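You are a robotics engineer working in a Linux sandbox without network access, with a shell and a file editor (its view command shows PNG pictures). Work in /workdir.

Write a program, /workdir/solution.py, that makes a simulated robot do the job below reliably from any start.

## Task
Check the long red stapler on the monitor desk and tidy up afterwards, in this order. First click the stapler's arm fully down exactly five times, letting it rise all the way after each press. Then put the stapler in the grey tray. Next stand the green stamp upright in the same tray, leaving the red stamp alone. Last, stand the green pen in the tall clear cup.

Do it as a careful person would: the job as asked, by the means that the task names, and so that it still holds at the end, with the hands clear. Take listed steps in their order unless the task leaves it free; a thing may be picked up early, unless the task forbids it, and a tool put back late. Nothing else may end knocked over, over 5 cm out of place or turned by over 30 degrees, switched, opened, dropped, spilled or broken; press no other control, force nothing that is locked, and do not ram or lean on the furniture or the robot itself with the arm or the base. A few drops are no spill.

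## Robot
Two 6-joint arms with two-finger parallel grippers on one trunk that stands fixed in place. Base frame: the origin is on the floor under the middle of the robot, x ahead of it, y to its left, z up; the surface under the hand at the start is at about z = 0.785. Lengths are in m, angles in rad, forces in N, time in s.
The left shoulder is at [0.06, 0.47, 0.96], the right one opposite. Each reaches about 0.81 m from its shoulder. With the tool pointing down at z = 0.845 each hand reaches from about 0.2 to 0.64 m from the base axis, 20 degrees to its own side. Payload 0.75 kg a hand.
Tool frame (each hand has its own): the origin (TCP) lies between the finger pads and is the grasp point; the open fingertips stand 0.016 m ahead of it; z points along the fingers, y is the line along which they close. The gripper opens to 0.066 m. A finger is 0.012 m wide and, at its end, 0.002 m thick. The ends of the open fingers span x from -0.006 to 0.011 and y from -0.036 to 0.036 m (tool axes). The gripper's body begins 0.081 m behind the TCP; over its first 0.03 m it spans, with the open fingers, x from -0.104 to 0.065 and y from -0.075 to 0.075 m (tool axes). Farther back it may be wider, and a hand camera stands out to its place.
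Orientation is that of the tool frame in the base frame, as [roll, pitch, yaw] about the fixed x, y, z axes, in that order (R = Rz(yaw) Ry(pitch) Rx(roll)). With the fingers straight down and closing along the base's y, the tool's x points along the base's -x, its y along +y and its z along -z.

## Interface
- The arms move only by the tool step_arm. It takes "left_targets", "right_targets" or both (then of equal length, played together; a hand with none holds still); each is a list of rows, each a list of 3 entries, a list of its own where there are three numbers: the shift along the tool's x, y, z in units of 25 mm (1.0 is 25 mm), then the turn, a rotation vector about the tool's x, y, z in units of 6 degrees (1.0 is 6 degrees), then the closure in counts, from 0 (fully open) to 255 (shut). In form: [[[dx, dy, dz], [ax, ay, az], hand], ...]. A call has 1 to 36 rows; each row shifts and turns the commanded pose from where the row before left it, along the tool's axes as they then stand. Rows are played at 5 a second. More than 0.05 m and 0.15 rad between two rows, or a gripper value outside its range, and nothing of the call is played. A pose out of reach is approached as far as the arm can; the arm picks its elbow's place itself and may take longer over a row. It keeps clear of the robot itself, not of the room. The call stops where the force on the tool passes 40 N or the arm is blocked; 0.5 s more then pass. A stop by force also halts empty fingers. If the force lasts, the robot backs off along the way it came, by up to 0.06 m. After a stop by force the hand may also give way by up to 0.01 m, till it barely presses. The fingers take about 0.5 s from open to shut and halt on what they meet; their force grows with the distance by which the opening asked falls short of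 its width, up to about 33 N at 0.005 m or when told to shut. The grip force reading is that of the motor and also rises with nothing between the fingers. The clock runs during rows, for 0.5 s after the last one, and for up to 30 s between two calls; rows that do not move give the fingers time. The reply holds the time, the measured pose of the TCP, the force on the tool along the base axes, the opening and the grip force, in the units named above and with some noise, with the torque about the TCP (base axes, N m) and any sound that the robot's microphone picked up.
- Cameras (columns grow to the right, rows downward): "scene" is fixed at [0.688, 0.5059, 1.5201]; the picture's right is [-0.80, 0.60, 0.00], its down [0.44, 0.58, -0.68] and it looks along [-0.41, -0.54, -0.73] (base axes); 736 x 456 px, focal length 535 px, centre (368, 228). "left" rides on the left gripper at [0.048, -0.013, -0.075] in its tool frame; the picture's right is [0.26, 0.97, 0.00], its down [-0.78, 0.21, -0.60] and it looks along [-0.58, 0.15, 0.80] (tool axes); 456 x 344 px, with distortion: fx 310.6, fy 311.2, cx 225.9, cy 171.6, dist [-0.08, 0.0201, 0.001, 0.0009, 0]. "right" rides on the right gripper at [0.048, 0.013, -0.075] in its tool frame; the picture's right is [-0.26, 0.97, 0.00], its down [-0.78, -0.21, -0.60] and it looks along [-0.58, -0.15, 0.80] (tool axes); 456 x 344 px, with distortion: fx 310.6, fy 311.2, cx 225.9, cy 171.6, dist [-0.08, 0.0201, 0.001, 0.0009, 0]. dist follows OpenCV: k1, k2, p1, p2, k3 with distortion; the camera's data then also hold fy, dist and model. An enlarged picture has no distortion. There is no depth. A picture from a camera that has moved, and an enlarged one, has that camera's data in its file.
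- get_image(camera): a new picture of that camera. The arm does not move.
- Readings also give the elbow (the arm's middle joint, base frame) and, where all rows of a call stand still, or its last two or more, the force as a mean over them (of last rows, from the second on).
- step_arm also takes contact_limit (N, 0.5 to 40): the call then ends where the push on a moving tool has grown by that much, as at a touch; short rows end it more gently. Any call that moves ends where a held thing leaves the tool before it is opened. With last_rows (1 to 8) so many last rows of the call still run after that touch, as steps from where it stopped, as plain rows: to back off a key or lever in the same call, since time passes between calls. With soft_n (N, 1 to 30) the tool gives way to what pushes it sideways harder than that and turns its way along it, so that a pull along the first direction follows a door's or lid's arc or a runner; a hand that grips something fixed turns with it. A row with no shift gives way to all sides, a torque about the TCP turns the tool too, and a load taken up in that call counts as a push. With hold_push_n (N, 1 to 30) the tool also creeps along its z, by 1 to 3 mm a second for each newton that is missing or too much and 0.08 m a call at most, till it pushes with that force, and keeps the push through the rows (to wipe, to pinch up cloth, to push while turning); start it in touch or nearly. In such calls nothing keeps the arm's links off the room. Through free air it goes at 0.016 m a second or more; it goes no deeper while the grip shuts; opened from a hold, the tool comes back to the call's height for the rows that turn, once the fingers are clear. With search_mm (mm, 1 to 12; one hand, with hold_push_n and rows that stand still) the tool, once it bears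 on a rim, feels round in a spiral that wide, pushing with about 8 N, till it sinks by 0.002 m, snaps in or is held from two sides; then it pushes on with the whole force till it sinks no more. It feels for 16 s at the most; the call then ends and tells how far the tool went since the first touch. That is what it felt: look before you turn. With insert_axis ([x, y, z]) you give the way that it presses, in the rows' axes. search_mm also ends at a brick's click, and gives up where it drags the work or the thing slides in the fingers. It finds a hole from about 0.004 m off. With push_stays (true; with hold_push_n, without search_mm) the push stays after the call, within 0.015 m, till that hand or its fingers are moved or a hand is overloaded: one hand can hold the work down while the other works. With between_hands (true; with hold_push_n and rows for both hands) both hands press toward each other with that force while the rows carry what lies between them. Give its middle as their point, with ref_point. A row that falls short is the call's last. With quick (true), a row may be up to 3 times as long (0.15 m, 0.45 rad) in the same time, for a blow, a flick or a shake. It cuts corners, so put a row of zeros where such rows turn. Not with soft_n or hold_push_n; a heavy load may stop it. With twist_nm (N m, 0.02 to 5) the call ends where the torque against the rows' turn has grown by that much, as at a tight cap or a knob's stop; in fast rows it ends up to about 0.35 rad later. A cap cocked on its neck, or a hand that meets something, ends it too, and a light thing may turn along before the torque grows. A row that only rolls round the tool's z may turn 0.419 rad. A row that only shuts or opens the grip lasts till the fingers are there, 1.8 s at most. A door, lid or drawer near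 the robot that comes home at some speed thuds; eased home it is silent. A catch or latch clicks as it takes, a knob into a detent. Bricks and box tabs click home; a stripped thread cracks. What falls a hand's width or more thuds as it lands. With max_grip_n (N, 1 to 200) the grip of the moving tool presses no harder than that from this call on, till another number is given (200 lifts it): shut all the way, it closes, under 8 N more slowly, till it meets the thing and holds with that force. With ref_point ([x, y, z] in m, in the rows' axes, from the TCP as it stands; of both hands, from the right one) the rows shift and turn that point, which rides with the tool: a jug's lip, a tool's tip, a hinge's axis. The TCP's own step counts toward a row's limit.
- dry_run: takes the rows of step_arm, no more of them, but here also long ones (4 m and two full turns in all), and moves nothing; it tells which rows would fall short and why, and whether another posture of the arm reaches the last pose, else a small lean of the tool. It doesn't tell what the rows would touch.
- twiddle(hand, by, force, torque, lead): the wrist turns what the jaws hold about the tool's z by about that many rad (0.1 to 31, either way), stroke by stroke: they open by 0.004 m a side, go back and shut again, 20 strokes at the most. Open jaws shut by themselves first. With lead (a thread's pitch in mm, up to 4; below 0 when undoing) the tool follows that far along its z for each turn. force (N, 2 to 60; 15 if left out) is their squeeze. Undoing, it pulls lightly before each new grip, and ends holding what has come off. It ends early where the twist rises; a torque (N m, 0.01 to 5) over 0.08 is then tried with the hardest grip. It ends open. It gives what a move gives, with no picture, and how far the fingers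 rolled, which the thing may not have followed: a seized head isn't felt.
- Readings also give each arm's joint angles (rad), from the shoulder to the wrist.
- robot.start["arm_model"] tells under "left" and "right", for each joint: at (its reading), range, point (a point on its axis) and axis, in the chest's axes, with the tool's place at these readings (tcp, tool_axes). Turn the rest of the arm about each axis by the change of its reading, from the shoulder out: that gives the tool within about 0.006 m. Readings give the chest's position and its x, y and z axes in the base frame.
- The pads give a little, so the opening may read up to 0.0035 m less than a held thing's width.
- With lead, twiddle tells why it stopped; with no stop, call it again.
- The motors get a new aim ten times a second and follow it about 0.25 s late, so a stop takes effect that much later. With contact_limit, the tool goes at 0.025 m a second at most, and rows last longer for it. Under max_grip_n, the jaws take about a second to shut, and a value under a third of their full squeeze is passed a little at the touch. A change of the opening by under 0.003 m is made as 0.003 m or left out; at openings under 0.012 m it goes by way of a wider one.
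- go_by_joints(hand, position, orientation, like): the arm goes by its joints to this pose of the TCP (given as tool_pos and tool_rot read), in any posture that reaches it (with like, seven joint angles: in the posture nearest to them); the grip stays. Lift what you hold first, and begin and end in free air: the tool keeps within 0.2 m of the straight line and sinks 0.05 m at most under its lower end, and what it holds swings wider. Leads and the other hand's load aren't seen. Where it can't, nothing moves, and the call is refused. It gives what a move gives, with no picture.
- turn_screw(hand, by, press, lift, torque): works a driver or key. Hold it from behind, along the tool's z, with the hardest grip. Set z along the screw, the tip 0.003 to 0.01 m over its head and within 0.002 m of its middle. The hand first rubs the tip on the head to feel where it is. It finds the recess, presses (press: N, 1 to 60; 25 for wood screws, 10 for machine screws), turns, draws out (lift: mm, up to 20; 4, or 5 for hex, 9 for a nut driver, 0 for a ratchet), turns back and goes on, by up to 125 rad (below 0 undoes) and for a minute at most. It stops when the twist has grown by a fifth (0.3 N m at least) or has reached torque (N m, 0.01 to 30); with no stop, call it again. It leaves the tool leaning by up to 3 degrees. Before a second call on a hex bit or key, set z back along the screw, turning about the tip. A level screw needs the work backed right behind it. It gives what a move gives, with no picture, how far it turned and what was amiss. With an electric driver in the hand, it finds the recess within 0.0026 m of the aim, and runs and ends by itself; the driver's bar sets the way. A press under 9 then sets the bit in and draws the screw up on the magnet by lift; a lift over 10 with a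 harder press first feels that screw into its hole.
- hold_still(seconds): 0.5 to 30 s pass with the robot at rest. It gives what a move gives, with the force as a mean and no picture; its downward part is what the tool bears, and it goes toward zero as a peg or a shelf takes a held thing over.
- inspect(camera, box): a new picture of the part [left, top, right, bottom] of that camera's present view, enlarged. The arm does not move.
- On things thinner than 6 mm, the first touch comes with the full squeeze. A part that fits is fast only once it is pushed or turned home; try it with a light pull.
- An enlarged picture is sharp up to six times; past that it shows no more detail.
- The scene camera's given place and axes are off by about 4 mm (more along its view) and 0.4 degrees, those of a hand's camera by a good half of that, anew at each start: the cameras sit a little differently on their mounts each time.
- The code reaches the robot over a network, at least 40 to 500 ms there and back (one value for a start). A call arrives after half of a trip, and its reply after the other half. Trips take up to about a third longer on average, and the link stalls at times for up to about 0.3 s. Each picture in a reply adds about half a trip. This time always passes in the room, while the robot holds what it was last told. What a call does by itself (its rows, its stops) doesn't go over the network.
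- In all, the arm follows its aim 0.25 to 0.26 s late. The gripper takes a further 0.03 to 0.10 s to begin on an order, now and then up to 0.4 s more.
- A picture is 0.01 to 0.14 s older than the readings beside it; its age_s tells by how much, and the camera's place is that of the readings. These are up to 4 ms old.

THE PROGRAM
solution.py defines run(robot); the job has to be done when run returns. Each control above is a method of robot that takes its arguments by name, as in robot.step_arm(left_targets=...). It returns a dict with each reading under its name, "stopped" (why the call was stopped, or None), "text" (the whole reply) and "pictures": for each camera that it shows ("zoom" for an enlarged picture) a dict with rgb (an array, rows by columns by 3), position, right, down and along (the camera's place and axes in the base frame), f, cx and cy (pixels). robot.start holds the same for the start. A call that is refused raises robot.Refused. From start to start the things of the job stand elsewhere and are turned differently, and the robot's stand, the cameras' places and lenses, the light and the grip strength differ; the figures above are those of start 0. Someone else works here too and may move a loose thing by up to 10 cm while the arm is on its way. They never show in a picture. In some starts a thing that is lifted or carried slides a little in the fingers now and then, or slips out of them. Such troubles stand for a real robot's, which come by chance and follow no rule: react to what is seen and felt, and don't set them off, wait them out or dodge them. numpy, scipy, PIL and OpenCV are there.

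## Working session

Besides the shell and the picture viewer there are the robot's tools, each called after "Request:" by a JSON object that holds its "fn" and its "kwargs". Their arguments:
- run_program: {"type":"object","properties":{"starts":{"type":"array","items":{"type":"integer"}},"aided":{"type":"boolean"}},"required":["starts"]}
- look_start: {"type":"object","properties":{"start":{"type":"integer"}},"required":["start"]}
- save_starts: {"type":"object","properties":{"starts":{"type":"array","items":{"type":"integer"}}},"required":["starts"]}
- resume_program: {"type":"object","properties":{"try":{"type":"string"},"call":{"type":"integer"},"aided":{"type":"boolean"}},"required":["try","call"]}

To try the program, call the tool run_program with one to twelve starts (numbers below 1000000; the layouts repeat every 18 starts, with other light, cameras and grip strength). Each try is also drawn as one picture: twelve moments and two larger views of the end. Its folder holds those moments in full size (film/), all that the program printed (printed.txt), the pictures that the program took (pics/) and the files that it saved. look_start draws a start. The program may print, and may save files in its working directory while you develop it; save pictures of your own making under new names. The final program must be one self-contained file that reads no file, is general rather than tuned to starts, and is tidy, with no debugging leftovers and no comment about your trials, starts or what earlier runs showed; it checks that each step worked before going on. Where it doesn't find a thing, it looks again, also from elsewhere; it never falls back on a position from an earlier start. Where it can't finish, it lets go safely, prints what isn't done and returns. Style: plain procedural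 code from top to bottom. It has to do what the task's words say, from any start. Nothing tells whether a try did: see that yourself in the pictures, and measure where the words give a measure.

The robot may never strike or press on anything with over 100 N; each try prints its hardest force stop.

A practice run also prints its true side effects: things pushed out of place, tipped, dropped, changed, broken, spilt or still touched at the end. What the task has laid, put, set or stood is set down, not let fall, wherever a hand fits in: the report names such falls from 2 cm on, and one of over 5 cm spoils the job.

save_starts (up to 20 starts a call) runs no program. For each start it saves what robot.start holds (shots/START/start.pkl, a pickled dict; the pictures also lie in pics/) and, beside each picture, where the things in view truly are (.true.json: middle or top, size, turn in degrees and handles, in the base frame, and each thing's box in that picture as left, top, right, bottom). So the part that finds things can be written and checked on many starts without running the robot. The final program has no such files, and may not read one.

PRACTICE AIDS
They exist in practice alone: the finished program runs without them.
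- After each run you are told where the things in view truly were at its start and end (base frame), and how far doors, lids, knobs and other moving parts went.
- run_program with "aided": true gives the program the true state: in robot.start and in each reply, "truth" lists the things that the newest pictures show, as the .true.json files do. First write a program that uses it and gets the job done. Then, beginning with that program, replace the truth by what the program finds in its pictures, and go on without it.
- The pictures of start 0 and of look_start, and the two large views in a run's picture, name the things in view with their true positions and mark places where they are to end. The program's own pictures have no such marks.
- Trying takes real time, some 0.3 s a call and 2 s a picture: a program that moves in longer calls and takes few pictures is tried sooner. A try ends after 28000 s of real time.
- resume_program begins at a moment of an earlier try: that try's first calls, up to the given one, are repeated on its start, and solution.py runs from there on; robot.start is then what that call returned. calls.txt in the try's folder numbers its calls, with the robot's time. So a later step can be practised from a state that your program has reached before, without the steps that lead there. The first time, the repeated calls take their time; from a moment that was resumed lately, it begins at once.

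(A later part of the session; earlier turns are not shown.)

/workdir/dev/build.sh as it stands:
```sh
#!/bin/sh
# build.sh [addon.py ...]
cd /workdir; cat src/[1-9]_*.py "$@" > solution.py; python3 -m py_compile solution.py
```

Request:
{"fn": "run_program", "kwargs": {"starts": [77,78,79,80,81,82,83,84,85,86,87,88]}}

```text
start 77: the program ran to its end; ended at 361 s after 243 calls; force stops 0; side effects: none; picture: runs/017_start77/film.png
truly, at the start (base frame, m): stapler arm middle [0.322, 0.008, 0.826], turned to -0.0 degrees (shut 0.0, open 9.0); stapler middle [0.321, 0.009, 0.801], turned -21.0 degrees; scrap tray top [0.32, -0.19, 0.788], turned 58.0 degrees; passed stamp middle [0.51, -0.02, 0.82], turned -90.0 degrees; pen middle [0.277, 0.222, 0.79], turned 3.0 degrees; tall sample cup middle [0.367, 0.106, 0.828], turned 85.0 degrees; computer power button middle [0.577, 0.185, 0.914], slid to -0.0 (shut 0.0, open 0.004); reject stamp middle [0.48, 0.25, 0.82], turned -90.0 degrees; scrap tray middle [0.32, -0.19, 0.796], turned 58.0 degrees; tied cable bundle middle [0.626, 0.066, 0.799], turned -78.0 degrees
truly, at the end (base frame, m): stapler arm middle [0.35, -0.21, 0.829], turned to -0.0 degrees (shut 0.0, open 9.0); stapler middle [0.35, -0.208, 0.804], turned -122.0 degrees; passed stamp middle [0.293, -0.15, 0.823], turned 58.0 degrees; pen middle [0.359, 0.1, 0.859], turned -147.0 degrees; tall sample cup middle [0.367, 0.106, 0.828], turned 85.0 degrees; scrap tray middle [0.32, -0.19, 0.796], turned 58.0 degrees; power adapter middle [0.615, -0.095, 0.801], turned -98.0 degrees; reject stamp middle [0.48, 0.25, 0.82], turned -90.0 degrees; adapter cord middle [0.667, -0.254, 0.789]; computer power button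 middle [0.577, 0.185, 0.914], slid to -0.0 (shut 0.0, open 0.004); tied cable bundle middle [0.626, 0.066, 0.799], turned -78.0 degrees
truly, parts that move: stapler arm turns from 0 (shut) to 9 (open) degrees: -0 at the start, -0 to 9 on the way, -0 at the end; computer power button slides from 0 (shut) to 4 (open) mm: -0 at the start, -0 to -0 on the way, -0 at the end; melt flow tester start button slides from 0 (shut) to 4 (open) mm: -0 at the start, -0 to -0 on the way, -0 at the end; melt flow tester heat button slides from 0 (shut) to 4 (open) mm: -0 at the start, -0 to -0 on the way, -0 at the end; melt flow tester purge button slides from 0 (shut) to 4 (open) mm: -0 at the start, -0 to -0 on the way, -0 at the end; right desk outlet switch turns from 0 (shut) to 24 (open) degrees: 24 at the start, 24 to 24 on the way, 24 at the end
All done.

start 78: the program ran to its end; ended at 411 s after 287 calls; force stops 0; side effects: none; picture: runs/017_start78/film.png
truly, at the start (base frame, m): stapler arm middle [0.457, -0.044, 0.826], turned to -0.0 degrees (shut 0.0, open 9.0); stapler middle [0.456, -0.044, 0.801], turned -8.0 degrees; scrap tray top [0.353, -0.228, 0.788], turned -164.0 degrees; passed stamp middle [0.56, -0.02, 0.82], turned -90.0 degrees; pen middle [0.311, 0.209, 0.79], turned -138.0 degrees; tall sample cup middle [0.414, 0.172, 0.828], turned -29.0 degrees; scrap tray middle [0.353, -0.228, 0.796], turned -164.0 degrees; computer power button middle [0.627, 0.185, 0.914], slid to -0.0 (shut 0.0, open 0.004); reject stamp middle [0.53, 0.25, 0.82], turned -90.0 degrees; tied cable bundle middle [0.676, 0.066, 0.799], turned -78.0 degrees; power adapter middle [0.665, -0.095, 0.801], turned -98.0 degrees
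truly, at the end (base frame, m): stapler arm middle [0.361, -0.262, 0.829], turned to -0.0 degrees (shut 0.0, open 9.0); stapler middle [0.362, -0.262, 0.804], turned -164.0 degrees; scrap tray top [0.352, -0.228, 0.788], turned -164.0 degrees; passed stamp middle [0.383, -0.187, 0.823], turned -162.0 degrees; pen middle [0.404, 0.17, 0.86], turned 173.0 degrees; tall sample cup middle [0.414, 0.172, 0.828], turned -29.0 degrees; scrap tray middle [0.352, -0.228, 0.796], turned -164.0 degrees
truly, parts that move: stapler arm turns from 0 (shut) to 9 (open) degrees: -0 at the start, -0 to 9 on the way, -0 at the end; computer power button slides from 0 (shut) to 4 (open) mm: -0 at the start, -0 to -0 on the way, -0 at the end; die plug knob slides from 0 (shut) to 35 (open) mm: 0 at the start, 0 to 0 on the way, 0 at the end; melt flow tester start button slides from 0 (shut) to 4 (open) mm: -0 at the start, -0 to -0 on the way, -0 at the end; melt flow tester heat button slides from 0 (shut) to 4 (open) mm: -0 at the start, -0 to -0 on the way, -0 at the end; melt flow tester purge button slides from 0 (shut) to 4 (open) mm: -0 at the start, -0 to -0 on the way, -0 at the end; melt flow tester cut button slides from 0 (shut) to 4 (open) mm: -0 at the start, -0 to -0 on the way, -0 at the end; melt flow bench drawer slides from 0 (shut) to 410 (open) mm: 0 at the start, 0 to 0 on the way, 0 at the end
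All done.

start 79: the program ran to its end; ended at 432 s after 290 calls; force stops 0; side effects: none; picture: runs/017_start79/film.png
truly, at the start (base frame, m): stapler arm middle [0.379, 0.089, 0.826], turned to -0.0 degrees (shut 0.0, open 9.0); stapler middle [0.379, 0.088, 0.801], turned 89.0 degrees; scrap tray top [0.399, -0.188, 0.788], turned 27.0 degrees; passed stamp middle [0.56, 0.03, 0.82], turned -90.0 degrees; pen middle [0.36, 0.227, 0.79], turned -18.0 degrees; tall sample cup middle [0.447, 0.152, 0.828], turned 103.0 degrees; scrap tray middle [0.399, -0.188, 0.796], turned 27.0 degrees; computer power button middle [0.627, 0.235, 0.914], slid to -0.0 (shut 0.0, open 0.004); reject stamp middle [0.53, 0.3, 0.82], turned -90.0 degrees
truly, at the end (base frame, m): stapler arm middle [0.387, -0.158, 0.829], turned to -0.0 degrees (shut 0.0, open 9.0); stapler middle [0.385, -0.159, 0.804], turned 28.0 degrees; passed stamp middle [0.457, -0.212, 0.823], turned -154.0 degrees; pen middle [0.444, 0.142, 0.859], turned -106.0 degrees; tall sample cup middle [0.447, 0.152, 0.828], turned 103.0 degrees; die plug knob middle [0.513, -0.494, 1.052], slid to 0.0 (shut 0.0, open 0.035); scrap tray middle [0.399, -0.188, 0.796], turned 27.0 degrees; reject stamp middle [0.53, 0.3, 0.82], turned -90.0 degrees; computer power button middle [0.627, 0.235, 0.914], slid to -0.0 (shut 0.0, open 0.004); power adapter middle [0.665, -0.045, 0.801], turned -98.0 degrees; adapter cord middle [0.717, -0.204, 0.789]
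truly, parts that move: stapler arm turns from 0 (shut) to 9 (open) degrees: -0 at the start, -0 to 9 on the way, -0 at the end; computer power button slides from 0 (shut) to 4 (open) mm: -0 at the start, -0 to -0 on the way, -0 at the end; die plug knob slides from 0 (shut) to 35 (open) mm: 0 at the start, 0 to 0 on the way, 0 at the end; melt flow tester start button slides from 0 (shut) to 4 (open) mm: -0 at the start, -0 to -0 on the way, -0 at the end; right desk outlet switch turns from 0 (shut) to 24 (open) degrees: 24 at the start, 24 to 24 on the way, 24 at the end
All done.

start 80: the program ran to its end; ended at 550 s after 310 calls; force stops 0; side effects: none; picture: runs/017_start80/film.png
truly, at the start (base frame, m): stapler arm middle [0.382, -0.002, 0.826], turned to -0.0 degrees (shut 0.0, open 9.0); stapler middle [0.381, -0.001, 0.801], turned -42.0 degrees; scrap tray top [0.377, -0.225, 0.788], turned 101.0 degrees; passed stamp middle [0.56, -0.02, 0.82], turned -90.0 degrees; pen middle [0.274, 0.152, 0.79], turned 54.0 degrees; tall sample cup middle [0.434, 0.198, 0.828], turned 90.0 degrees; scrap tray middle [0.377, -0.225, 0.796], turned 101.0 degrees; reject stamp middle [0.53, 0.25, 0.82], turned -90.0 degrees; computer power button middle [0.627, 0.185, 0.914], slid to -0.0 (shut 0.0, open 0.004)
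truly, at the end (base frame, m): stapler arm middle [0.411, -0.218, 0.829], turned to -0.0 degrees (shut 0.0, open 9.0); stapler middle [0.411, -0.219, 0.804], turned 101.0 degrees; scrap tray top [0.377, -0.225, 0.788], turned 101.0 degrees; passed stamp middle [0.331, -0.214, 0.823], turned 101.0 degrees; pen middle [0.427, 0.192, 0.859], turned -153.0 degrees; tall sample cup middle [0.434, 0.198, 0.828], turned 90.0 degrees; die plug knob middle [0.513, -0.544, 1.052], slid to 0.0 (shut 0.0, open 0.035); scrap tray middle [0.377, -0.225, 0.796], turned 101.0 degrees; melt flow tester start button middle [0.369, -0.592, 0.847], slid to -0.0 (shut 0.0, open 0.004)
truly, parts that move: stapler arm turns from 0 (shut) to 9 (open) degrees: -0 at the start, -0 to 9 on the way, -0 at the end; computer power button slides from 0 (shut) to 4 (open) mm: -0 at the start, -0 to -0 on the way, -0 at the end; die plug knob slides from 0 (shut) to 35 (open) mm: 0 at the start, 0 to 0 on the way, 0 at the end; melt flow tester start button slides from 0 (shut) to 4 (open) mm: -0 at the start, -0 to -0 on the way, -0 at the end; right desk outlet switch turns from 0 (shut) to 24 (open) degrees: 24 at the start, 24 to 24 on the way, 24 at the end
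Trouble: the stapler has slid in the fingers.
Trouble: the pen is not where it was.
All done.

start 81: the program ran to its end; ended at 436 s after 290 calls; force stops 0; side effects: none; picture: runs/017_start81/film.png
truly, at the start (base frame, m): stapler arm middle [0.363, -0.035, 0.826], turned to -0.0 degrees (shut 0.0, open 9.0); stapler middle [0.362, -0.035, 0.801], turned -4.0 degrees; scrap tray top [0.323, -0.257, 0.788], turned -78.0 degrees; passed stamp middle [0.56, -0.02, 0.82], turned -90.0 degrees; pen middle [0.368, 0.232, 0.79], turned -161.0 degrees; tall sample cup middle [0.412, 0.073, 0.828], turned 161.0 degrees; scrap tray middle [0.323, -0.257, 0.796], turned -78.0 degrees; reject stamp middle [0.53, 0.25, 0.82], turned -90.0 degrees; computer power button middle [0.627, 0.185, 0.914], slid to -0.0 (shut 0.0, open 0.004); die plug knob middle [0.513, -0.544, 1.052], slid to 0.0 (shut 0.0, open 0.035); power adapter middle [0.665, -0.095, 0.801], turned -98.0 degrees; tied cable bundle middle [0.676, 0.066, 0.799], turned -78.0 degrees; adapter cord middle [0.717, -0.254, 0.789]
truly, at the end (base frame, m): stapler arm middle [0.356, -0.253, 0.829], turned to -0.0 degrees (shut 0.0, open 9.0); stapler middle [0.356, -0.251, 0.804], turned -79.0 degrees; passed stamp middle [0.272, -0.228, 0.823], turned 102.0 degrees; pen middle [0.422, 0.069, 0.86], turned -12.0 degrees; tall sample cup middle [0.412, 0.073, 0.828], turned 161.0 degrees; scrap tray middle [0.323, -0.257, 0.796], turned -78.0 degrees; die plug knob middle [0.513, -0.544, 1.052], slid to 0.0 (shut 0.0, open 0.035); power adapter middle [0.665, -0.095, 0.801], turned -98.0 degrees; adapter cord middle [0.717, -0.254, 0.789]; reject stamp middle [0.53, 0.25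, 0.82], turned -90.0 degrees; computer power button middle [0.627, 0.185, 0.914], slid to -0.0 (shut 0.0, open 0.004)
truly, parts that move: stapler arm turns from 0 (shut) to 9 (open) degrees: -0 at the start, -0 to 9 on the way, -0 at the end; computer power button slides from 0 (shut) to 4 (open) mm: -0 at the start, -0 to -0 on the way, -0 at the end; die plug knob slides from 0 (shut) to 35 (open) mm: 0 at the start, 0 to 0 on the way, 0 at the end; melt flow tester start button slides from 0 (shut) to 4 (open) mm: -0 at the start, -0 to -0 on the way, -0 at the end; melt flow tester heat button slides from 0 (shut) to 4 (open) mm: -0 at the start, -0 to -0 on the way, -0 at the end; melt flow tester purge button slides from 0 (shut) to 4 (open) mm: -0 at the start, -0 to -0 on the way, -0 at the end; melt flow bench drawer slides from 0 (shut) to 410 (open) mm: 0 at the start, 0 to 0 on the way, 0 at the end; melt flow tester cut button slides from 0 (shut) to 4 (open) mm: -0 at the start, -0 to -0 on the way, -0 at the end
All done.

start 82: the program ran to its end; ended at 461 s after 270 calls; force stops 0; side effects: none; picture: runs/017_start82/film.png
truly, at the start (base frame, m): stapler arm middle [0.328, -0.043, 0.826], turned to -0.0 degrees (shut 0.0, open 9.0); stapler middle [0.329, -0.043, 0.801], turned -178.0 degrees; scrap tray top [0.313, -0.178, 0.788], turned 178.0 degrees; passed stamp middle [0.56, -0.02, 0.82], turned -90.0 degrees; pen middle [0.401, 0.06, 0.79], turned -158.0 degrees; tall sample cup middle [0.46, 0.253, 0.828], turned -152.0 degrees; scrap tray middle [0.313, -0.178, 0.796], turned 178.0 degrees; reject stamp middle [0.53, 0.25, 0.82], turned -90.0 degrees; computer power button middle [0.627, 0.185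, 0.914], slid to -0.0 (shut 0.0, open 0.004); tied cable bundle middle [0.676, 0.066, 0.799], turned -78.0 degrees
truly, at the end (base frame, m): stapler arm middle [0.312, -0.143, 0.829], turned to -0.0 degrees (shut 0.0, open 9.0); stapler middle [0.314, -0.143, 0.804], turned 179.0 degrees; scrap tray top [0.313, -0.178, 0.788], turned 178.0 degrees; passed stamp middle [0.334, -0.222, 0.823], turned 179.0 degrees; pen middle [0.461, 0.262, 0.86], turned 84.0 degrees; tall sample cup middle [0.46, 0.253, 0.828], turned -152.0 degrees; scrap tray middle [0.313, -0.178, 0.796], turned 178.0 degrees
truly, parts that move: stapler arm turns from 0 (shut) to 9 (open) degrees: -0 at the start, -0 to 9 on the way, -0 at the end; computer power button slides from 0 (shut) to 4 (open) mm: -0 at the start, -0 to -0 on the way, -0 at the end; die plug knob slides from 0 (shut) to 35 (open) mm: 0 at the start, 0 to 0 on the way, 0 at the end; right desk outlet switch turns from 0 (shut) to 24 (open) degrees: 24 at the start, 24 to 24 on the way, 24 at the end
All done.

start 83: the program ran to its end; ended at 468 s after 329 calls; force stops 0; side effects: none; picture: runs/017_start83/film.png
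truly, at the start (base frame, m): stapler arm middle [0.404, -0.028, 0.826], turned to -0.0 degrees (shut 0.0, open 9.0); stapler middle [0.403, -0.028, 0.801], turned 12.0 degrees; scrap tray top [0.326, -0.183, 0.788], turned 2.0 degrees; passed stamp middle [0.51, -0.02, 0.82], turned -90.0 degrees; pen middle [0.218, 0.132, 0.79], turned -77.0 degrees; tall sample cup middle [0.35, 0.23, 0.828], turned -16.0 degrees; computer power button middle [0.577, 0.185, 0.914], slid to -0.0 (shut 0.0, open 0.004); reject stamp middle [0.48, 0.25, 0.82], turned -90.0 degrees; scrap tray middle [0.326, -0.183, 0.796], turned 2.0 degrees; tied cable bundle middle [0.626, 0.066, 0.799], turned -78.0 degrees
truly, at the end (base frame, m): stapler arm middle [0.326, -0.15, 0.829], turned to -0.0 degrees (shut 0.0, open 9.0); stapler middle [0.325, -0.15, 0.804], turned 3.0 degrees; scrap tray top [0.326, -0.183, 0.788], turned 3.0 degrees; passed stamp middle [0.349, -0.225, 0.823], turned 2.0 degrees; pen middle [0.341, 0.226, 0.859], turned -178.0 degrees; tall sample cup middle [0.35, 0.23, 0.828], turned -16.0 degrees; scrap tray middle [0.326, -0.183, 0.796], turned 3.0 degrees
truly, parts that move: stapler arm turns from 0 (shut) to 9 (open) degrees: -0 at the start, -0 to 9 on the way, -0 at the end; computer power button slides from 0 (shut) to 4 (open) mm: -0 at the start, -0 to -0 on the way, -0 at the end; melt flow tester start button slides from 0 (shut) to 4 (open) mm: -0 at the start, -0 to -0 on the way, -0 at the end; melt flow tester heat button slides from 0 (shut) to 4 (open) mm: -0 at the start, -0 to -0 on the way, -0 at the end; right desk outlet switch turns from 0 (shut) to 24 (open) degrees: 24 at the start, 24 to 24 on the way, 24 at the end; melt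 flow tester purge button slides from 0 (shut) to 4 (open) mm: -0 at the start, -0 to -0 on the way, -0 at the end
Trouble: the pen slipped out of the fingers.
Trouble: the left arm was stopped: stopped in row 2 (left hand): the held thing left the tool; the commanded pose is now the measured one.
All done.

start 84: the program ran to its end; ended at 514 s after 318 calls; force stops 0; side effects: none; picture: runs/017_start84/film.png
truly, at the start (base frame, m): stapler arm middle [0.461, 0.073, 0.826], turned to -0.0 degrees (shut 0.0, open 9.0); stapler middle [0.462, 0.072, 0.801], turned 132.0 degrees; scrap tray top [0.36, -0.207, 0.788], turned 108.0 degrees; passed stamp middle [0.56, -0.02, 0.82], turned -90.0 degrees; pen middle [0.305, 0.148, 0.79], turned 166.0 degrees; tall sample cup middle [0.352, 0.085, 0.828], turned 9.0 degrees; scrap tray middle [0.36, -0.207, 0.796], turned 108.0 degrees; computer power button middle [0.627, 0.185, 0.914], slid to -0.0 (shut 0.0, open 0.004); reject stamp middle [0.53, 0.25, 0.82], turned -90.0 degrees; power adapter middle [0.665, -0.095, 0.801], turned -98.0 degrees
truly, at the end (base frame, m): stapler arm middle [0.392, -0.197, 0.829], turned to -0.0 degrees (shut 0.0, open 9.0); stapler middle [0.392, -0.195, 0.804], turned -72.0 degrees; passed stamp middle [0.311, -0.202, 0.823], turned -73.0 degrees; pen middle [0.353, 0.095, 0.859], turned 78.0 degrees; tall sample cup middle [0.352, 0.085, 0.828], turned 9.0 degrees; scrap tray middle [0.36, -0.207, 0.796], turned 108.0 degrees; power adapter middle [0.665, -0.095, 0.801], turned -98.0 degrees; reject stamp middle [0.53, 0.25, 0.82], turned -90.0 degrees
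truly, parts that move: stapler arm turns from 0 (shut) to 9 (open) degrees: -0 at the start, -0 to 9 on the way, -0 at the end; computer power button slides from 0 (shut) to 4 (open) mm: -0 at the start, -0 to -0 on the way, -0 at the end; die plug knob slides from 0 (shut) to 35 (open) mm: 0 at the start, 0 to 0 on the way, 0 at the end; right desk outlet switch turns from 0 (shut) to 24 (open) degrees: 24 at the start, 24 to 24 on the way, 24 at the end
All done.

start 85: the program ran to its end; ended at 482 s after 297 calls; force stops 0; side effects: none; picture: runs/017_start85/film.png
truly, at the start (base frame, m): stapler arm middle [0.492, 0.096, 0.826], turned to -0.0 degrees (shut 0.0, open 9.0); stapler middle [0.493, 0.096, 0.801], turned -169.0 degrees; scrap tray top [0.357, -0.247, 0.788], turned -105.0 degrees; passed stamp middle [0.56, -0.02, 0.82], turned -90.0 degrees; pen middle [0.304, 0.117, 0.79], turned 164.0 degrees; tall sample cup middle [0.46, 0.236, 0.828], turned -139.0 degrees; scrap tray middle [0.357, -0.247, 0.796], turned -105.0 degrees; reject stamp middle [0.53, 0.25, 0.82], turned -90.0 degrees; computer power button middle [0.627, 0.185, 0.914], slid to -0.0 (shut 0.0, open 0.004); power adapter middle [0.665, -0.095, 0.801], turned -98.0 degrees
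truly, at the end (base frame, m): stapler arm middle [0.391, -0.255, 0.829], turned to -0.0 degrees (shut 0.0, open 9.0); stapler middle [0.391, -0.257, 0.804], turned 75.0 degrees; scrap tray top [0.357, -0.247, 0.788], turned -105.0 degrees; passed stamp middle [0.319, -0.217, 0.823], turned 75.0 degrees; pen middle [0.451, 0.233, 0.86], turned -158.0 degrees; tall sample cup middle [0.46, 0.236, 0.828], turned -139.0 degrees; scrap tray middle [0.357, -0.247, 0.796], turned -105.0 degrees; die plug knob middle [0.513, -0.544, 1.052], slid to 0.0 (shut 0.0, open 0.035); power adapter middle [0.665, -0.095, 0.801], turned -98.0 degrees; reject stamp middle [0.53, 0.25, 0.82], turned -90.0 degrees; computer monitor middle [0.735, 0.485, 1.062], turned -90.0 degrees; computer power button middle [0.627, 0.185, 0.914], slid to -0.0 (shut 0.0, open 0.004); adapter cord middle [0.717, -0.254, 0.789]
truly, parts that move: stapler arm turns from 0 (shut) to 9 (open) degrees: -0 at the start, -0 to 9 on the way, -0 at the end; computer power button slides from 0 (shut) to 4 (open) mm: -0 at the start, -0 to -0 on the way, -0 at the end; die plug knob slides from 0 (shut) to 35 (open) mm: 0 at the start, 0 to 0 on the way, 0 at the end; melt flow tester start button slides from 0 (shut) to 4 (open) mm: -0 at the start, -0 to -0 on the way, -0 at the end; melt flow tester heat button slides from 0 (shut) to 4 (open) mm: -0 at the start, -0 to -0 on the way, -0 at the end; melt flow bench drawer slides from 0 (shut) to 410 (open) mm: 0 at the start, 0 to 0 on the way, 0 at the end; right desk outlet switch turns from 0 (shut) to 24 (open) degrees: 24 at the start, 24 to 24 on the way, 24 at the end
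All done.

start 86: the program ran to its end; ended at 498 s after 334 calls; force stops 0; side effects: none; picture: runs/017_start86/film.png
truly, at the start (base frame, m): stapler arm middle [0.488, -0.045, 0.826], turned to -0.0 degrees (shut 0.0, open 9.0); stapler middle [0.487, -0.045, 0.801], turned -5.0 degrees; scrap tray top [0.428, -0.201, 0.788], turned 165.0 degrees; passed stamp middle [0.61, 0.03, 0.82], turned -90.0 degrees; pen middle [0.326, 0.099, 0.79], turned -89.0 degrees; tall sample cup middle [0.489, 0.235, 0.828], turned 0.0 degrees; scrap tray middle [0.428, -0.201, 0.796], turned 165.0 degrees; reject stamp middle [0.58, 0.3, 0.82], turned -90.0 degrees
truly, at the end (base frame, m): stapler arm middle [0.438, -0.17, 0.829], turned to -0.0 degrees (shut 0.0, open 9.0); stapler middle [0.437, -0.17, 0.804], turned -14.0 degrees; passed stamp middle [0.456, -0.255, 0.823], turned -15.0 degrees; pen middle [0.495, 0.242, 0.859], turned 60.0 degrees; tall sample cup middle [0.489, 0.235, 0.828], turned 0.0 degrees; scrap tray middle [0.428, -0.201, 0.796], turned 166.0 degrees; die plug knob middle [0.563, -0.494, 1.052], slid to 0.0 (shut 0.0, open 0.035); reject stamp middle [0.58, 0.3, 0.82], turned -90.0 degrees; power adapter middle [0.715, -0.045, 0.801], turned -98.0 degrees
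truly, parts that move: stapler arm turns from 0 (shut) to 9 (open) degrees: -0 at the start, -0 to 9 on the way, -0 at the end; die plug knob slides from 0 (shut) to 35 (open) mm: 0 at the start, 0 to 0 on the way, 0 at the end; computer power button slides from 0 (shut) to 4 (open) mm: -0 at the start, -0 to -0 on the way, -0 at the end; melt flow tester start button slides from 0 (shut) to 4 (open) mm: -0 at the start, -0 to -0 on the way, -0 at the end; melt flow bench drawer slides from 0 (shut) to 410 (open) mm: 0 at the start, 0 to 0 on the way, 0 at the end; right desk outlet switch turns from 0 (shut) to 24 (open) degrees: 24 at the start, 24 to 24 on the way, 24 at the end
Trouble: the stapler is not seen with its arm up.
All done.

start 87: the program ran to its end; ended at 364 s after 256 calls; force stops 0; side effects: none; picture: runs/017_start87/film.png
truly, at the start (base frame, m): stapler arm middle [0.438, 0.047, 0.826], turned to -0.0 degrees (shut 0.0, open 9.0); stapler middle [0.438, 0.046, 0.801], turned 86.0 degrees; scrap tray top [0.35, -0.222, 0.788], turned -31.0 degrees; passed stamp middle [0.56, -0.07, 0.82], turned -90.0 degrees; pen middle [0.333, 0.19, 0.79], turned -32.0 degrees; tall sample cup middle [0.38, 0.081, 0.828], turned 87.0 degrees; scrap tray middle [0.35, -0.222, 0.796], turned -31.0 degrees; reject stamp middle [0.53, 0.2, 0.82], turned -90.0 degrees; computer power button middle [0.627, 0.135, 0.914], slid to -0.0 (shut 0.0, open 0.004)
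truly, at the end (base frame, m): stapler arm middle [0.369, -0.195, 0.829], turned to -0.0 degrees (shut 0.0, open 9.0); stapler middle [0.367, -0.194, 0.804], turned -31.0 degrees; passed stamp middle [0.363, -0.281, 0.823], turned 149.0 degrees; pen middle [0.374, 0.072, 0.859], turned -126.0 degrees; tall sample cup middle [0.38, 0.081, 0.828], turned 87.0 degrees; scrap tray middle [0.35, -0.222, 0.796], turned -31.0 degrees; power adapter middle [0.665, -0.145, 0.801], turned -98.0 degrees; computer power button middle [0.627, 0.135, 0.914], slid to -0.0 (shut 0.0, open 0.004); tied cable bundle middle [0.676, 0.016, 0.799], turned -78.0 degrees; reject stamp middle [0.53, 0.2, 0.82], turned -90.0 degrees; adapter cord middle [0.717, -0.304, 0.789]
truly, parts that move: stapler arm turns from 0 (shut) to 9 (open) degrees: -0 at the start, -0 to 9 on the way, -0 at the end; computer power button slides from 0 (shut) to 4 (open) mm: -0 at the start, -0 to -0 on the way, -0 at the end; melt flow tester start button slides from 0 (shut) to 4 (open) mm: -0 at the start, -0 to -0 on the way, -0 at the end; right desk outlet switch turns from 0 (shut) to 24 (open) degrees: 24 at the start, 24 to 24 on the way, 24 at the end
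All done.

start 88: the program ran to its end; ended at 599 s after 393 calls; force stops 0; side effects: none; picture: runs/017_start88/film.png
truly, at the start (base frame, m): stapler arm middle [0.471, 0.011, 0.826], turned to -0.0 degrees (shut 0.0, open 9.0); stapler middle [0.471, 0.01, 0.801], turned 106.0 degrees; scrap tray top [0.406, -0.214, 0.788], turned -144.0 degrees; passed stamp middle [0.61, 0.03, 0.82], turned -90.0 degrees; pen middle [0.43, 0.172, 0.79], turned -70.0 degrees; tall sample cup middle [0.527, 0.286, 0.828], turned 169.0 degrees; scrap tray middle [0.406, -0.214, 0.796], turned -144.0 degrees; reject stamp middle [0.58, 0.3, 0.82], turned -90.0 degrees; computer power button middle [0.677, 0.235, 0.914], slid to -0.0 (shut 0.0, open 0.004); die plug knob middle [0.563, -0.494, 1.052], slid to 0.0 (shut 0.0, open 0.035)
truly, at the end (base frame, m): stapler arm middle [0.428, -0.241, 0.829], turned to -0.0 degrees (shut 0.0, open 9.0); stapler middle [0.427, -0.242, 0.804], turned 37.0 degrees; passed stamp middle [0.413, -0.154, 0.823], turned 36.0 degrees; pen middle [0.53, 0.294, 0.86], turned 74.0 degrees; tall sample cup middle [0.527, 0.286, 0.828], turned 169.0 degrees; scrap tray middle [0.406, -0.214, 0.796], turned -144.0 degrees; die plug knob middle [0.563, -0.494, 1.052], slid to 0.0 (shut 0.0, open 0.035); reject stamp middle [0.58, 0.3, 0.82], turned -90.0 degrees; power adapter middle [0.715, -0.045, 0.801], turned -98.0 degrees; computer power button middle [0.677, 0.235, 0.914], slid to -0.0 (shut 0.0, open 0.004)
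truly, parts that move: stapler arm turns from 0 (shut) to 9 (open) degrees: -0 at the start, -0 to 9 on the way, -0 at the end; computer power button slides from 0 (shut) to 4 (open) mm: -0 at the start, -0 to -0 on the way, -0 at the end; die plug knob slides from 0 (shut) to 35 (open) mm: 0 at the start, 0 to 0 on the way, 0 at the end; melt flow tester start button slides from 0 (shut) to 4 (open) mm: -0 at the start, -0 to -0 on the way, -0 at the end; melt flow tester heat button slides from 0 (shut) to 4 (open) mm: -0 at the start, -0 to -0 on the way, -0 at the end; melt flow tester purge button slides from 0 (shut) to 4 (open) mm: -0 at the start, -0 to -0 on the way, -0 at the end; melt flow bench drawer slides from 0 (shut) to 410 (open) mm: 0 at the start, 0 to 0 on the way, 0 at the end; melt flow tester cut button slides from 0 (shut) to 4 (open) mm: -0 at the start, -0 to -0 on the way, -0 at the end
Trouble: the stapler is not seen with its arm up.
All done.
```

```bash
cd /workdir && for s in 77 78 79 80 81 82 83 84 85 86 87 88; do echo -n "$s: "; grep -c ' click ' runs/017_start$s/log.txt | tr '\n' ' '; grep 'END' runs/017_start$s/log.txt | cut -c1-40; done; echo; for s in 86 88; do echo == $s; grep -n -B14 -A14 '!!' runs/017_start$s/log.txt | cut -c1-190; done
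```

```text
77: 5  357.8 c243 END cpu 32 {'left': array([-
78: 5  409.1 c287 END cpu 46 {'left': array([-
79: 5  429.8 c290 END cpu 50 {'left': array([-
80: 5  546.1 c310 END cpu 45 {'left': array([ 
81: 5  433.4 c290 END cpu 40 {'left': array([ 
82: 5  455.8 c270 END cpu 38 {'left': array([-
83: 5  465.5 c329 END cpu 55 {'left': array([-
84: 5  509.6 c318 END cpu 44 {'left': array([-
85: 5  478.0 c297 END cpu 38 {'left': array([-
86: 5  495.7 c334 END cpu 50 {'left': array([-
87: 5  362.2 c256 END cpu 33 {'left': array([-
88: 5  595.5 c393 END cpu 56 {'left': array([ 

== 86
52-  50.9 c40 == find stapler
53-  50.9 c41  see v027 scene f1781 sta+100/130 gre+92/77 tra+100/55
54-  50.9 c41  look stapler True moved [-0.1 -0.2  0. ] [ 0. -0. -0.] at [487.6 -51.  785.2] err 
55-  50.9 c42  see v028 scene f625 sta+100/130 gre+98/130 tra+98/89 pen+103/102 cup+95/100
56-  57.4 c43  travel l [ 235.2  252.8 1129.1] miss [ 0.2 -0.7  0. ] 0.1deg q [-0.9 -0.6  2.  -0.   1.2 -0. ] w66.0
57-  62.5 c44  travel r [449.4 -45.8 911.4] miss [ 1.7 -1.3  2. ] 0.4deg q [ 0.8  0.7  1.1 -0.   1.1  0.1] w66.0
58-  62.5 c45  see v029 right f292 sta+100/55 gre+100/130
59-  62.5 c46  see v030 scene f1781 sta+100/130 gre+92/77 tra+97/52
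60-  62.5 c46  look stapler True moved [ 0.4  0.4 -0. ] [ 0. -0.  0.] at [487.8 -51.  785.2] err 
61-  70.8 c51  reach r [449.8 -45.4 873.4] miss [-0.6 -0.4 -2.1] 0.4deg F [-6.6 -8.7 -0.6] w0.0
62-  70.8 c52  see v031 left f889 sta-0/124 gre+100/84 tra?100/22
63-  70.8 c53  see v032 scene f1781 sta-0/125 gre+92/77 tra+100/53
64-  70.8 c54  see v033 right f292 sta?0/39
65-  70.8 c54  look stapler False moved [-0.  0.  0.] [0. 0. 0.] at [487.8 -51.  785.2] err 
66:  70.8 c54 !! click_stapler the stapler is not seen with its arm up
67-  70.8 c54 == back_off left
68-  70.8 c54 == back_off right
69-  77.0 c56  reach r [440.5 -53.4 923.8] miss [ 1.4 -0.2  0.4] 0.4deg F [16.4 18.7 -0.6] w0.0
70-  81.9 c57  travel r [ 225.5 -253.9 1117.8] miss [ 2.1  4.7 -6.2] 1.7deg q [ 0.9 -0.5  1.9  0.   1.4 -0. ] w0.0
71-  84.2 c58 == click_stapler
72-  84.2 c58 == find stapler
73-  84.2 c59  see v034 scene f1781 sta-0/130 gre+92/77 tra+97/56
74-  84.2 c60  see v035 left f891 sta-0/130 gre+100/108 tra+100/53
75-  84.2 c61  see v036 right f833 sta-0/130 gre+100/130 tra?100/22 red?100/8
76-  84.2 c61  look stapler False moved [-0.1  0.1 -0. ] [ 0. -0.  0.] at [487.8 -50.9 785.2] err 
77-  84.2 c61  travel l [ 235.4  252.9 1129.1] miss [ 1.1 -1.3  0.8] 0.1deg q [-0.9 -0.6  2.   0.   1.2 -0. ] w66.0
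78-  87.0 c62  travel r [ 254.9 -275.4 1122.6] miss [-0.5 -1.  -0.7] 0.6deg q [ 0.8 -0.5  1.9  0.   1.3 -0. ] w66.0
79-  87.0 c63  see v037 scene f1781 sta-0/130 gre+88/77 tra+97/56
80-  87.0 c64  see v038 left f889 sta-0/130 gre+100/107 tra+100/53
== 88
51-  52.3 c39 == find stapler
52-  52.3 c40  see v027 scene f1750 sta+98/130 gre+100/130 tra+88/53
53-  52.3 c40  look stapler True moved [-0.  -0.1  0. ] [-0. -0. -0.] at [471.    8.7 785. ] err 
54-  52.3 c41  see v028 scene f592 sta+100/130 gre+100/130 tra+66/100 pen+98/102 red+100/100 cup+94/100
55-  60.2 c42  travel l [ 243.1  262.1 1125.4] miss [ 0.9  1.  -1.2] 0.5deg q [-0.9 -0.6  1.9  0.   1.3 -0. ] w66.0
56-  65.7 c43  travel r [482.9 -30.1 911.8] miss [2.7 0.7 5. ] 1.0deg q [ 0.8  0.7  1.1 -0.   0.9  0. ] w66.0
57-  65.7 c44  see v029 right f292 sta+100/53 gre+100/130
58-  65.7 c45  see v030 scene f1750 sta+98/130 gre+100/130 tra+76/45
59-  65.7 c45  look stapler True moved [0.1 0.3 0. ] [-0. -0.  0.] at [471.    8.7 785. ] err 
60-  73.1 c49  reach r [483.1 -29.8 873.8] miss [-0.4  0.4  0.9] 0.2deg F [-11.4 -11.7  -3.5] w0.0
61-  73.1 c50  see v031 left f771 sta-0/119 gre+100/130 tra?100/20 pen+125/32
62-  73.1 c51  see v032 scene f1750 sta-0/118 gre+100/130 tra+89/44
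63-  73.1 c52  see v033 right f292 sta-0/72
64-  73.1 c52  look stapler False moved [-0.  0.  0.] [-0. -0.  0.] at [471.    8.7 785. ] err 
65:  73.1 c52 !! click_stapler the stapler is not seen with its arm up
66-  73.1 c52 == back_off left
67-  73.1 c52 == back_off right
68-  79.4 c54  reach r [468.9 -45.1 918.3] miss [2.6 1.3 1.1] 0.5deg F [15.8 17.8 -0.3] w0.0
69-  84.7 c55  travel r [ 225.5 -253.9 1117.8] miss [ 3.8  0.9 -5.7] 2.0deg q [ 0.9 -0.5  1.9 -0.   1.4  0. ] w0.0
70-  86.6 c56 == click_stapler
71-  86.6 c56 == find stapler
72-  86.6 c57  see v034 scene f1750 sta-0/130 gre+100/130 tra+85/53
73-  86.6 c58  see v035 left f776 sta-0/130 gre+100/130 tra+100/31 pen+125/32
74-  86.6 c59  see v036 right f824 sta-0/130 gre+100/130 tra?100/12 pen+112/31 red+100/75 cup+92/59
75-  86.6 c59  look stapler False moved [-0.1 -0.   0. ] [-0. -0. -0.] at [470.9   8.7 785. ] err 
76-  86.6 c59  travel l [ 243.2  262.2 1125.4] miss [ 2.2  0.1 -1. ] 0.6deg q [-0.9 -0.6  1.9  0.   1.3 -0. ] w66.0
77-  89.8 c60  travel r [ 242.6 -261.4 1125.6] miss [-0.6 -0.4  0.1] 0.2deg q [ 0.8 -0.5  1.9  0.   1.3 -0. ] w65.8
78-  89.8 c61  see v037 scene f1750 sta-0/130 gre+100/130 tra+82/53
79-  89.8 c62  see v038 left f776 sta-0/130 gre+100/130 tra+100/33 pen+125/32
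```

```bash
cd /workdir && grep -n -B10 -A6 '!!' runs/017_start83/log.txt | cut -c1-230
```

```text
292- 308.1 c226  see v122 scene f2278 cup+100/56
293- 308.1 c226  see v123 right f934 
294- 308.1 c226  see v124 left f292 
295- 308.1 c226  see v125 scene f2278 cup+100/56
296- 308.1 c226  see v126 right f934 
297- 308.1 c226  look pen True moved [0. 0. 0.] [0. 0. 0.] TCP in thing [44.6  0.2 12.2] held
298- 315.3 c227  travel r [ 368.6 -138.6 1074.4] miss [-2.9  2.7  1.8] 0.7deg q [ 0.6  0.1  1.5  0.5  1.2 -1.1] w66.0
299- 315.3 c228  see v127 scene f2900 red+96/41 cup+83/100
300- 315.3 c228  look cup True moved [-0.   0.1  0. ] [-0.   0.  -0.2] at [351.9 228.4 785.3] err 
301- 318.1 c230 TEXT stopped in row 12 (left hand): the held thing left the tool; the commanded pose is now the measured one ['stopped in row 12 (left hand): the held thing left the tool; the commanded pose is now the measured one
302: 321.6 c230 !! play the pen slipped out of the fingers
303- 321.6 c230 == back_off left
304- 324.8 c231  reach l [237.5 107.6 925.7] miss [ 0.1 -0.3 -0.5] 0.3deg F [-0.1  1.4 -9.8] w0.0
305- 328.8 c232  travel l [ 225.5  253.9 1117.8] miss [ 2.2 -4.1 -3.4] 0.8deg q [-0.9 -0.5  1.9 -0.   1.4  0. ] w0.0
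306- 330.2 c233 == back_off right
307- 330.2 c233 == tidy pen
308- 330.2 c233 == find cup
--
325- 346.5 c246  travel l [261.1  86.3 849. ] miss [-0.8  3.2 -1.4] 0.6deg q [-1.1  0.6  1.4  0.   1.5  0.1] w27.9
326- 346.5 c247  see v135 left f292 pen+125/41
327- 346.5 c248  see v136 scene f2250 cup+86/100 pen?125/2
328- 346.5 c249  see v137 right f951 pen+95/102
329- 346.5 c249  look pen True moved [ 0.3 -0.4  0. ] [ 0.   0.  -0.2] at [241.9 137.5 790. ] err 
330- 353.7 c253  reach l [257.9  94.7 822.7] miss [ 0.1 -0.5  0.4] 0.2deg F [-7.3 15.2  0. ] w27.9
331- 353.7 c254  see v138 left f292 pen+115/50
332- 353.7 c254  look pen True moved [-0. -0.  0.] [-0. -0. -0.] at [241.9 137.5 790. ] err 
333- 357.4 c256  reach l [255.2 101.7 802.1] miss [ 0.5 -0.2  0.6] 0.2deg F [-1.1  1.3  7.3] w28.2
334- 358.6 c258 TEXT stopped in row 2 (left hand): the held thing left the tool; the commanded pose is now the measured one ['stopped in row 2 (left hand): the held thing left the tool; the commanded pose is now the measured one']
335: 360.4 c258 !! play the left arm was stopped: stopped in row 2 (left hand): the held thing left the tool; the commanded pose is now the measured one
336- 360.4 c258 == back_off left
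337- 366.6 c261  reach l [259.1  85.7 848.4] miss [-0.6  0.   0.5] 0.1deg F [ 1.6 -2.2 -7.7] w65.4
338- 371.4 c262  travel l [ 225.5  253.9 1117.8] miss [ 2.5 -6.2 -3.2] 1.0deg q [-0.9 -0.6  1.9 -0.   1.4  0. ] w65.4
339- 371.4 c262 == back_off right
340- 371.4 c262 == tidy pen
341- 371.4 c262 == find cup
```

```bash
cd /workdir && sed -n 268,297p runs/017_start83/log.txt | cut -c1-200; sed -n 308,400p runs/017_start83/log.txt | cut -c1-200 | grep -v ' see v'
```

```text
 308.1 c223  reach l [230.5  90.1 827.1] miss [ 1.4 -2.4  9.5] 1.2deg F [ 0.3 -1.3 -8.6] w8.1
 308.1 c223 == set_down pen
 308.1 c226  see v100 left f292 pen?111/14
 308.1 c226  see v101 scene f2278 cup+100/56
 308.1 c226  see v102 right f934 
 308.1 c226  see v103 left f292 pen?109/12
 308.1 c226  see v104 scene f2278 pen?0/2 cup+100/56
 308.1 c226  see v105 right f934 pen?0/5
 308.1 c226  see v106 left f292 pen?62/16
 308.1 c226  see v107 scene f2278 pen?0/31 cup+97/56
 308.1 c226  see v108 right f934 pen?0/9
 308.1 c226  see v109 left f292 pen?115/20
 308.1 c226  see v110 scene f2278 cup+97/56
 308.1 c226  see v111 right f934 
 308.1 c226  see v112 left f292 pen?125/14
 308.1 c226  see v113 scene f2278 cup+97/56
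 308.1 c226  see v114 right f934 
 308.1 c226  see v115 left f292 pen?125/11
 308.1 c226  see v116 scene f2278 cup+100/56
 308.1 c226  see v117 right f934 
 308.1 c226  see v118 left f292 pen?125/11
 308.1 c226  see v119 scene f2278 cup+100/56
 308.1 c226  see v120 right f934 
 308.1 c226  see v121 left f292 pen?125/12
 308.1 c226  see v122 scene f2278 cup+100/56
 308.1 c226  see v123 right f934 
 308.1 c226  see v124 left f292 
 308.1 c226  see v125 scene f2278 cup+100/56
 308.1 c226  see v126 right f934 
 308.1 c226  look pen True moved [0. 0. 0.] [0. 0. 0.] TCP in thing [44.6  0.2 12.2] held
 330.2 c233 == find cup
 330.2 c234  look cup True moved [ 0.1 -0.1  0. ] [-0.  0.  0.] at [352.  228.3 785.3] err 
 330.2 c234 == find pen
 330.2 c238  search scene pen False True [241.8 138.5 790. ]
 330.2 c240  look pen True moved [ 0.1 -0.8 -0. ] [-0.  -0.   0.1] at [241.9 137.8 790. ] err 
 330.2 c241 == find tray
 330.2 c243  look tray True moved [ 0.1 -0.3 -0. ] [-0.   0.  -0.1] at [ 327.3 -184.3  784.8] err 
 330.2 c243 PLAN pen left tilt -20 turn -0 [38.2  0.  12. ] 
 330.2 c243 == pick_up pen
 340.5 c244  travel r [ 130.9 -202.8 1124.3] miss [ 2.6 -1.  -2.6] 0.6deg q [ 1.3 -0.6  1.9 -0.   1.3  0. ] w66.0
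 346.5 c246  travel l [261.1  86.3 849. ] miss [-0.8  3.2 -1.4] 0.6deg q [-1.1  0.6  1.4  0.   1.5  0.1] w27.9
 346.5 c249  look pen True moved [ 0.3 -0.4  0. ] [ 0.   0.  -0.2] at [241.9 137.5 790. ] err 
 353.7 c253  reach l [257.9  94.7 822.7] miss [ 0.1 -0.5  0.4] 0.2deg F [-7.3 15.2  0. ] w27.9
 353.7 c254  look pen True moved [-0. -0.  0.] [-0. -0. -0.] at [241.9 137.5 790. ] err 
 357.4 c256  reach l [255.2 101.7 802.1] miss [ 0.5 -0.2  0.6] 0.2deg F [-1.1  1.3  7.3] w28.2
 358.6 c258 TEXT stopped in row 2 (left hand): the held thing left the tool; the commanded pose is now the measured one ['stopped in row 2 (left hand): the held thing left the tool; the commanded pose
 360.4 c258 !! play the left arm was stopped: stopped in row 2 (left hand): the held thing left the tool; the commanded pose is now the measured one
 360.4 c258 == back_off left
 366.6 c261  reach l [259.1  85.7 848.4] miss [-0.6  0.   0.5] 0.1deg F [ 1.6 -2.2 -7.7] w65.4
 371.4 c262  travel l [ 225.5  253.9 1117.8] miss [ 2.5 -6.2 -3.2] 1.0deg q [-0.9 -0.6  1.9 -0.   1.4  0. ] w65.4
 371.4 c262 == back_off right
 371.4 c262 == tidy pen
 371.4 c262 == find cup
 371.4 c263  look cup True moved [ 0.1 -0.1  0. ] [-0.   0.   0.1] at [352.2 228.3 785.3] err 
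 371.4 c263 == find pen
 371.4 c264  look pen True moved [-0.4 -0.3  0. ] [-0. -0.  0.] at [241.4 137.2 790. ] err 
 371.4 c265 == find tray
 371.4 c267  look tray True moved [ 0.1 -0.1 -0. ] [-0.  0. -0.] at [ 327.4 -184.4  784.8] err 
 371.4 c267 PLAN pen left tilt -10 turn -0 [36.7  0.  12.2] 
 371.4 c267 == pick_up pen
 377.1 c268  travel r [ 130.1 -205.7 1169.6] miss [ 1.7 -1.5  2.5] 0.5deg q [ 1.3 -0.5  1.7 -0.   1.5  0. ] w66.0
 383.1 c270  travel l [256.8  94.3 851.5] miss [ 1.8  3.1 -2.5] 0.6deg q [-1.1  0.5  1.6  0.   1.2  0.1] w27.6
 383.1 c273  look pen True moved [-0.   0.1 -0. ] [ 0.   0.  -0.4] at [240.9 136.8 790. ] err 
 390.4 c277  reach l [254.8  98.8 823.9] miss [-0.3  0.8  0.1] 0.4deg F [  6.4 -11.1   0.2] w27.6
 390.4 c278  look pen True moved [-0. -0.  0.] [-0. -0. -0.] at [240.9 136.7 790. ] err 
 392.8 c279  reach l [253.5 102.3 802.2] miss [0.9 0.  0.3] 0.2deg F [ 2.9 -5.9 11.2] w27.6
 396.4 c282  fingers l 0 ->8.7 30.1
 398.6 c283  reach l [250.2 101.4 826.8] miss [-0.6 -2.5  6.7] 1.0deg F [-1.4  2.2 -8.2] w8.7
 398.6 c283 == set_down pen
 398.6 c286  look pen True moved [0. 0. 0.] [0. 0. 0.] TCP in thing [36.3 -3.4 11.8] held
 405.8 c287  travel r [ 369.1 -139.  1074.5] miss [-2.3  3.2 -0.1] 0.4deg q [ 0.6  0.1  1.5  0.5  1.2 -1.1] w66.0
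 405.8 c288  look cup True moved [-0.1  0.   0. ] [-0. -0.  0.] at [352.9 227.9 785.4] err 
```

View /workdir/runs/017_start83/film.png

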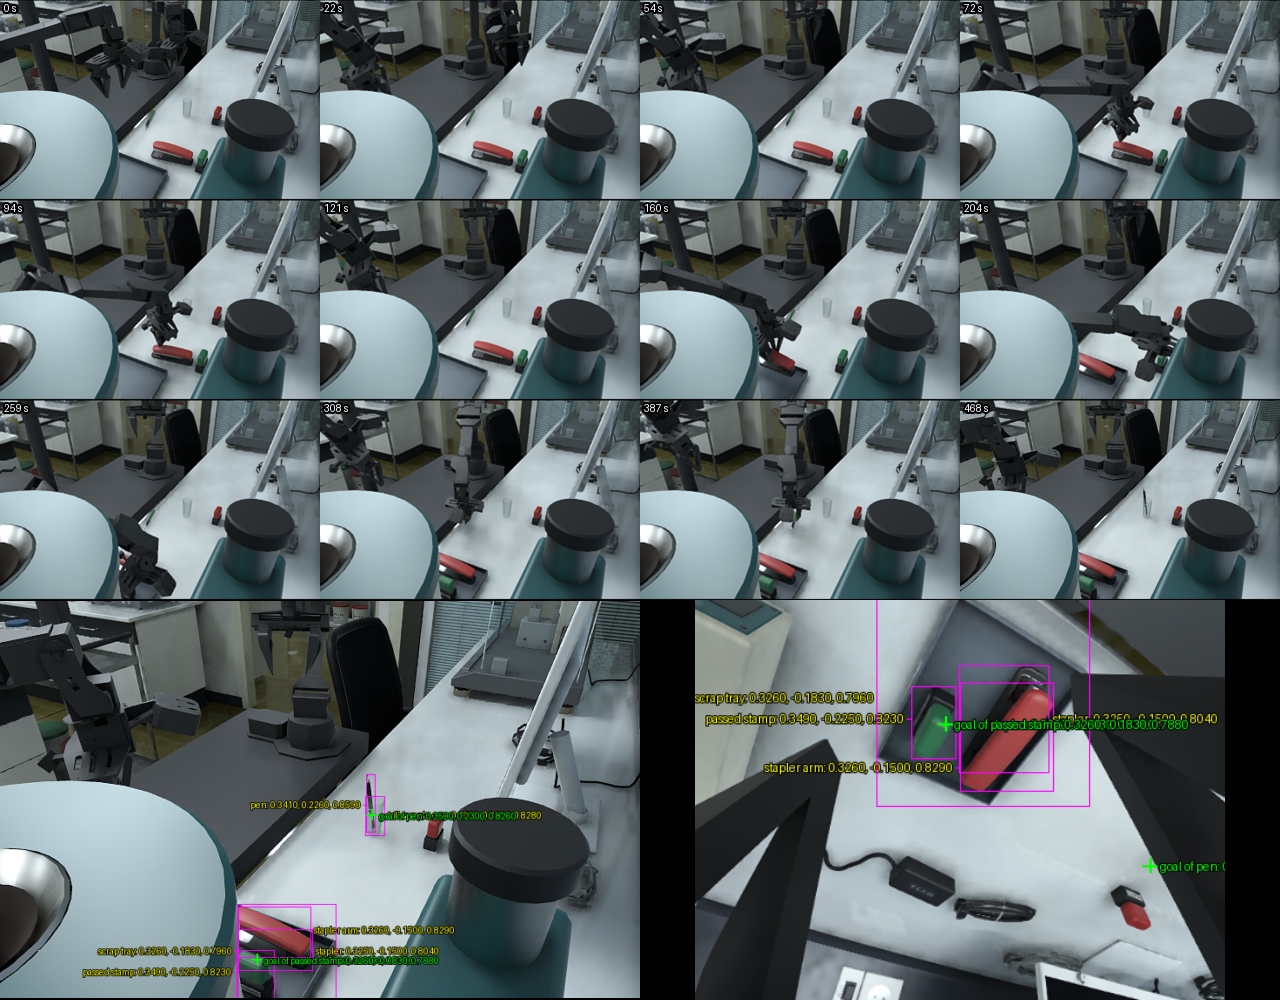

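```bash
cd /workdir && dev/build.sh && wc -l solution.py && grep -n -i -E "truth|open\(|pickle|imwrite|print\(" solution.py; python3 -m pyflakes solution.py 2>&1 | head; cp solution.py dev/solution_018.py; md5sum solution.py
```

```text
1446 solution.py
1414:        print(f"Trouble: {trouble}.")
1446:    print("Not done: " + "; ".join(step[0] for step in steps) + "." if steps else "All done.")
python3.13: No module named pyflakes
256407ab1b89906c292f9e9073da3cfb  solution.py
```

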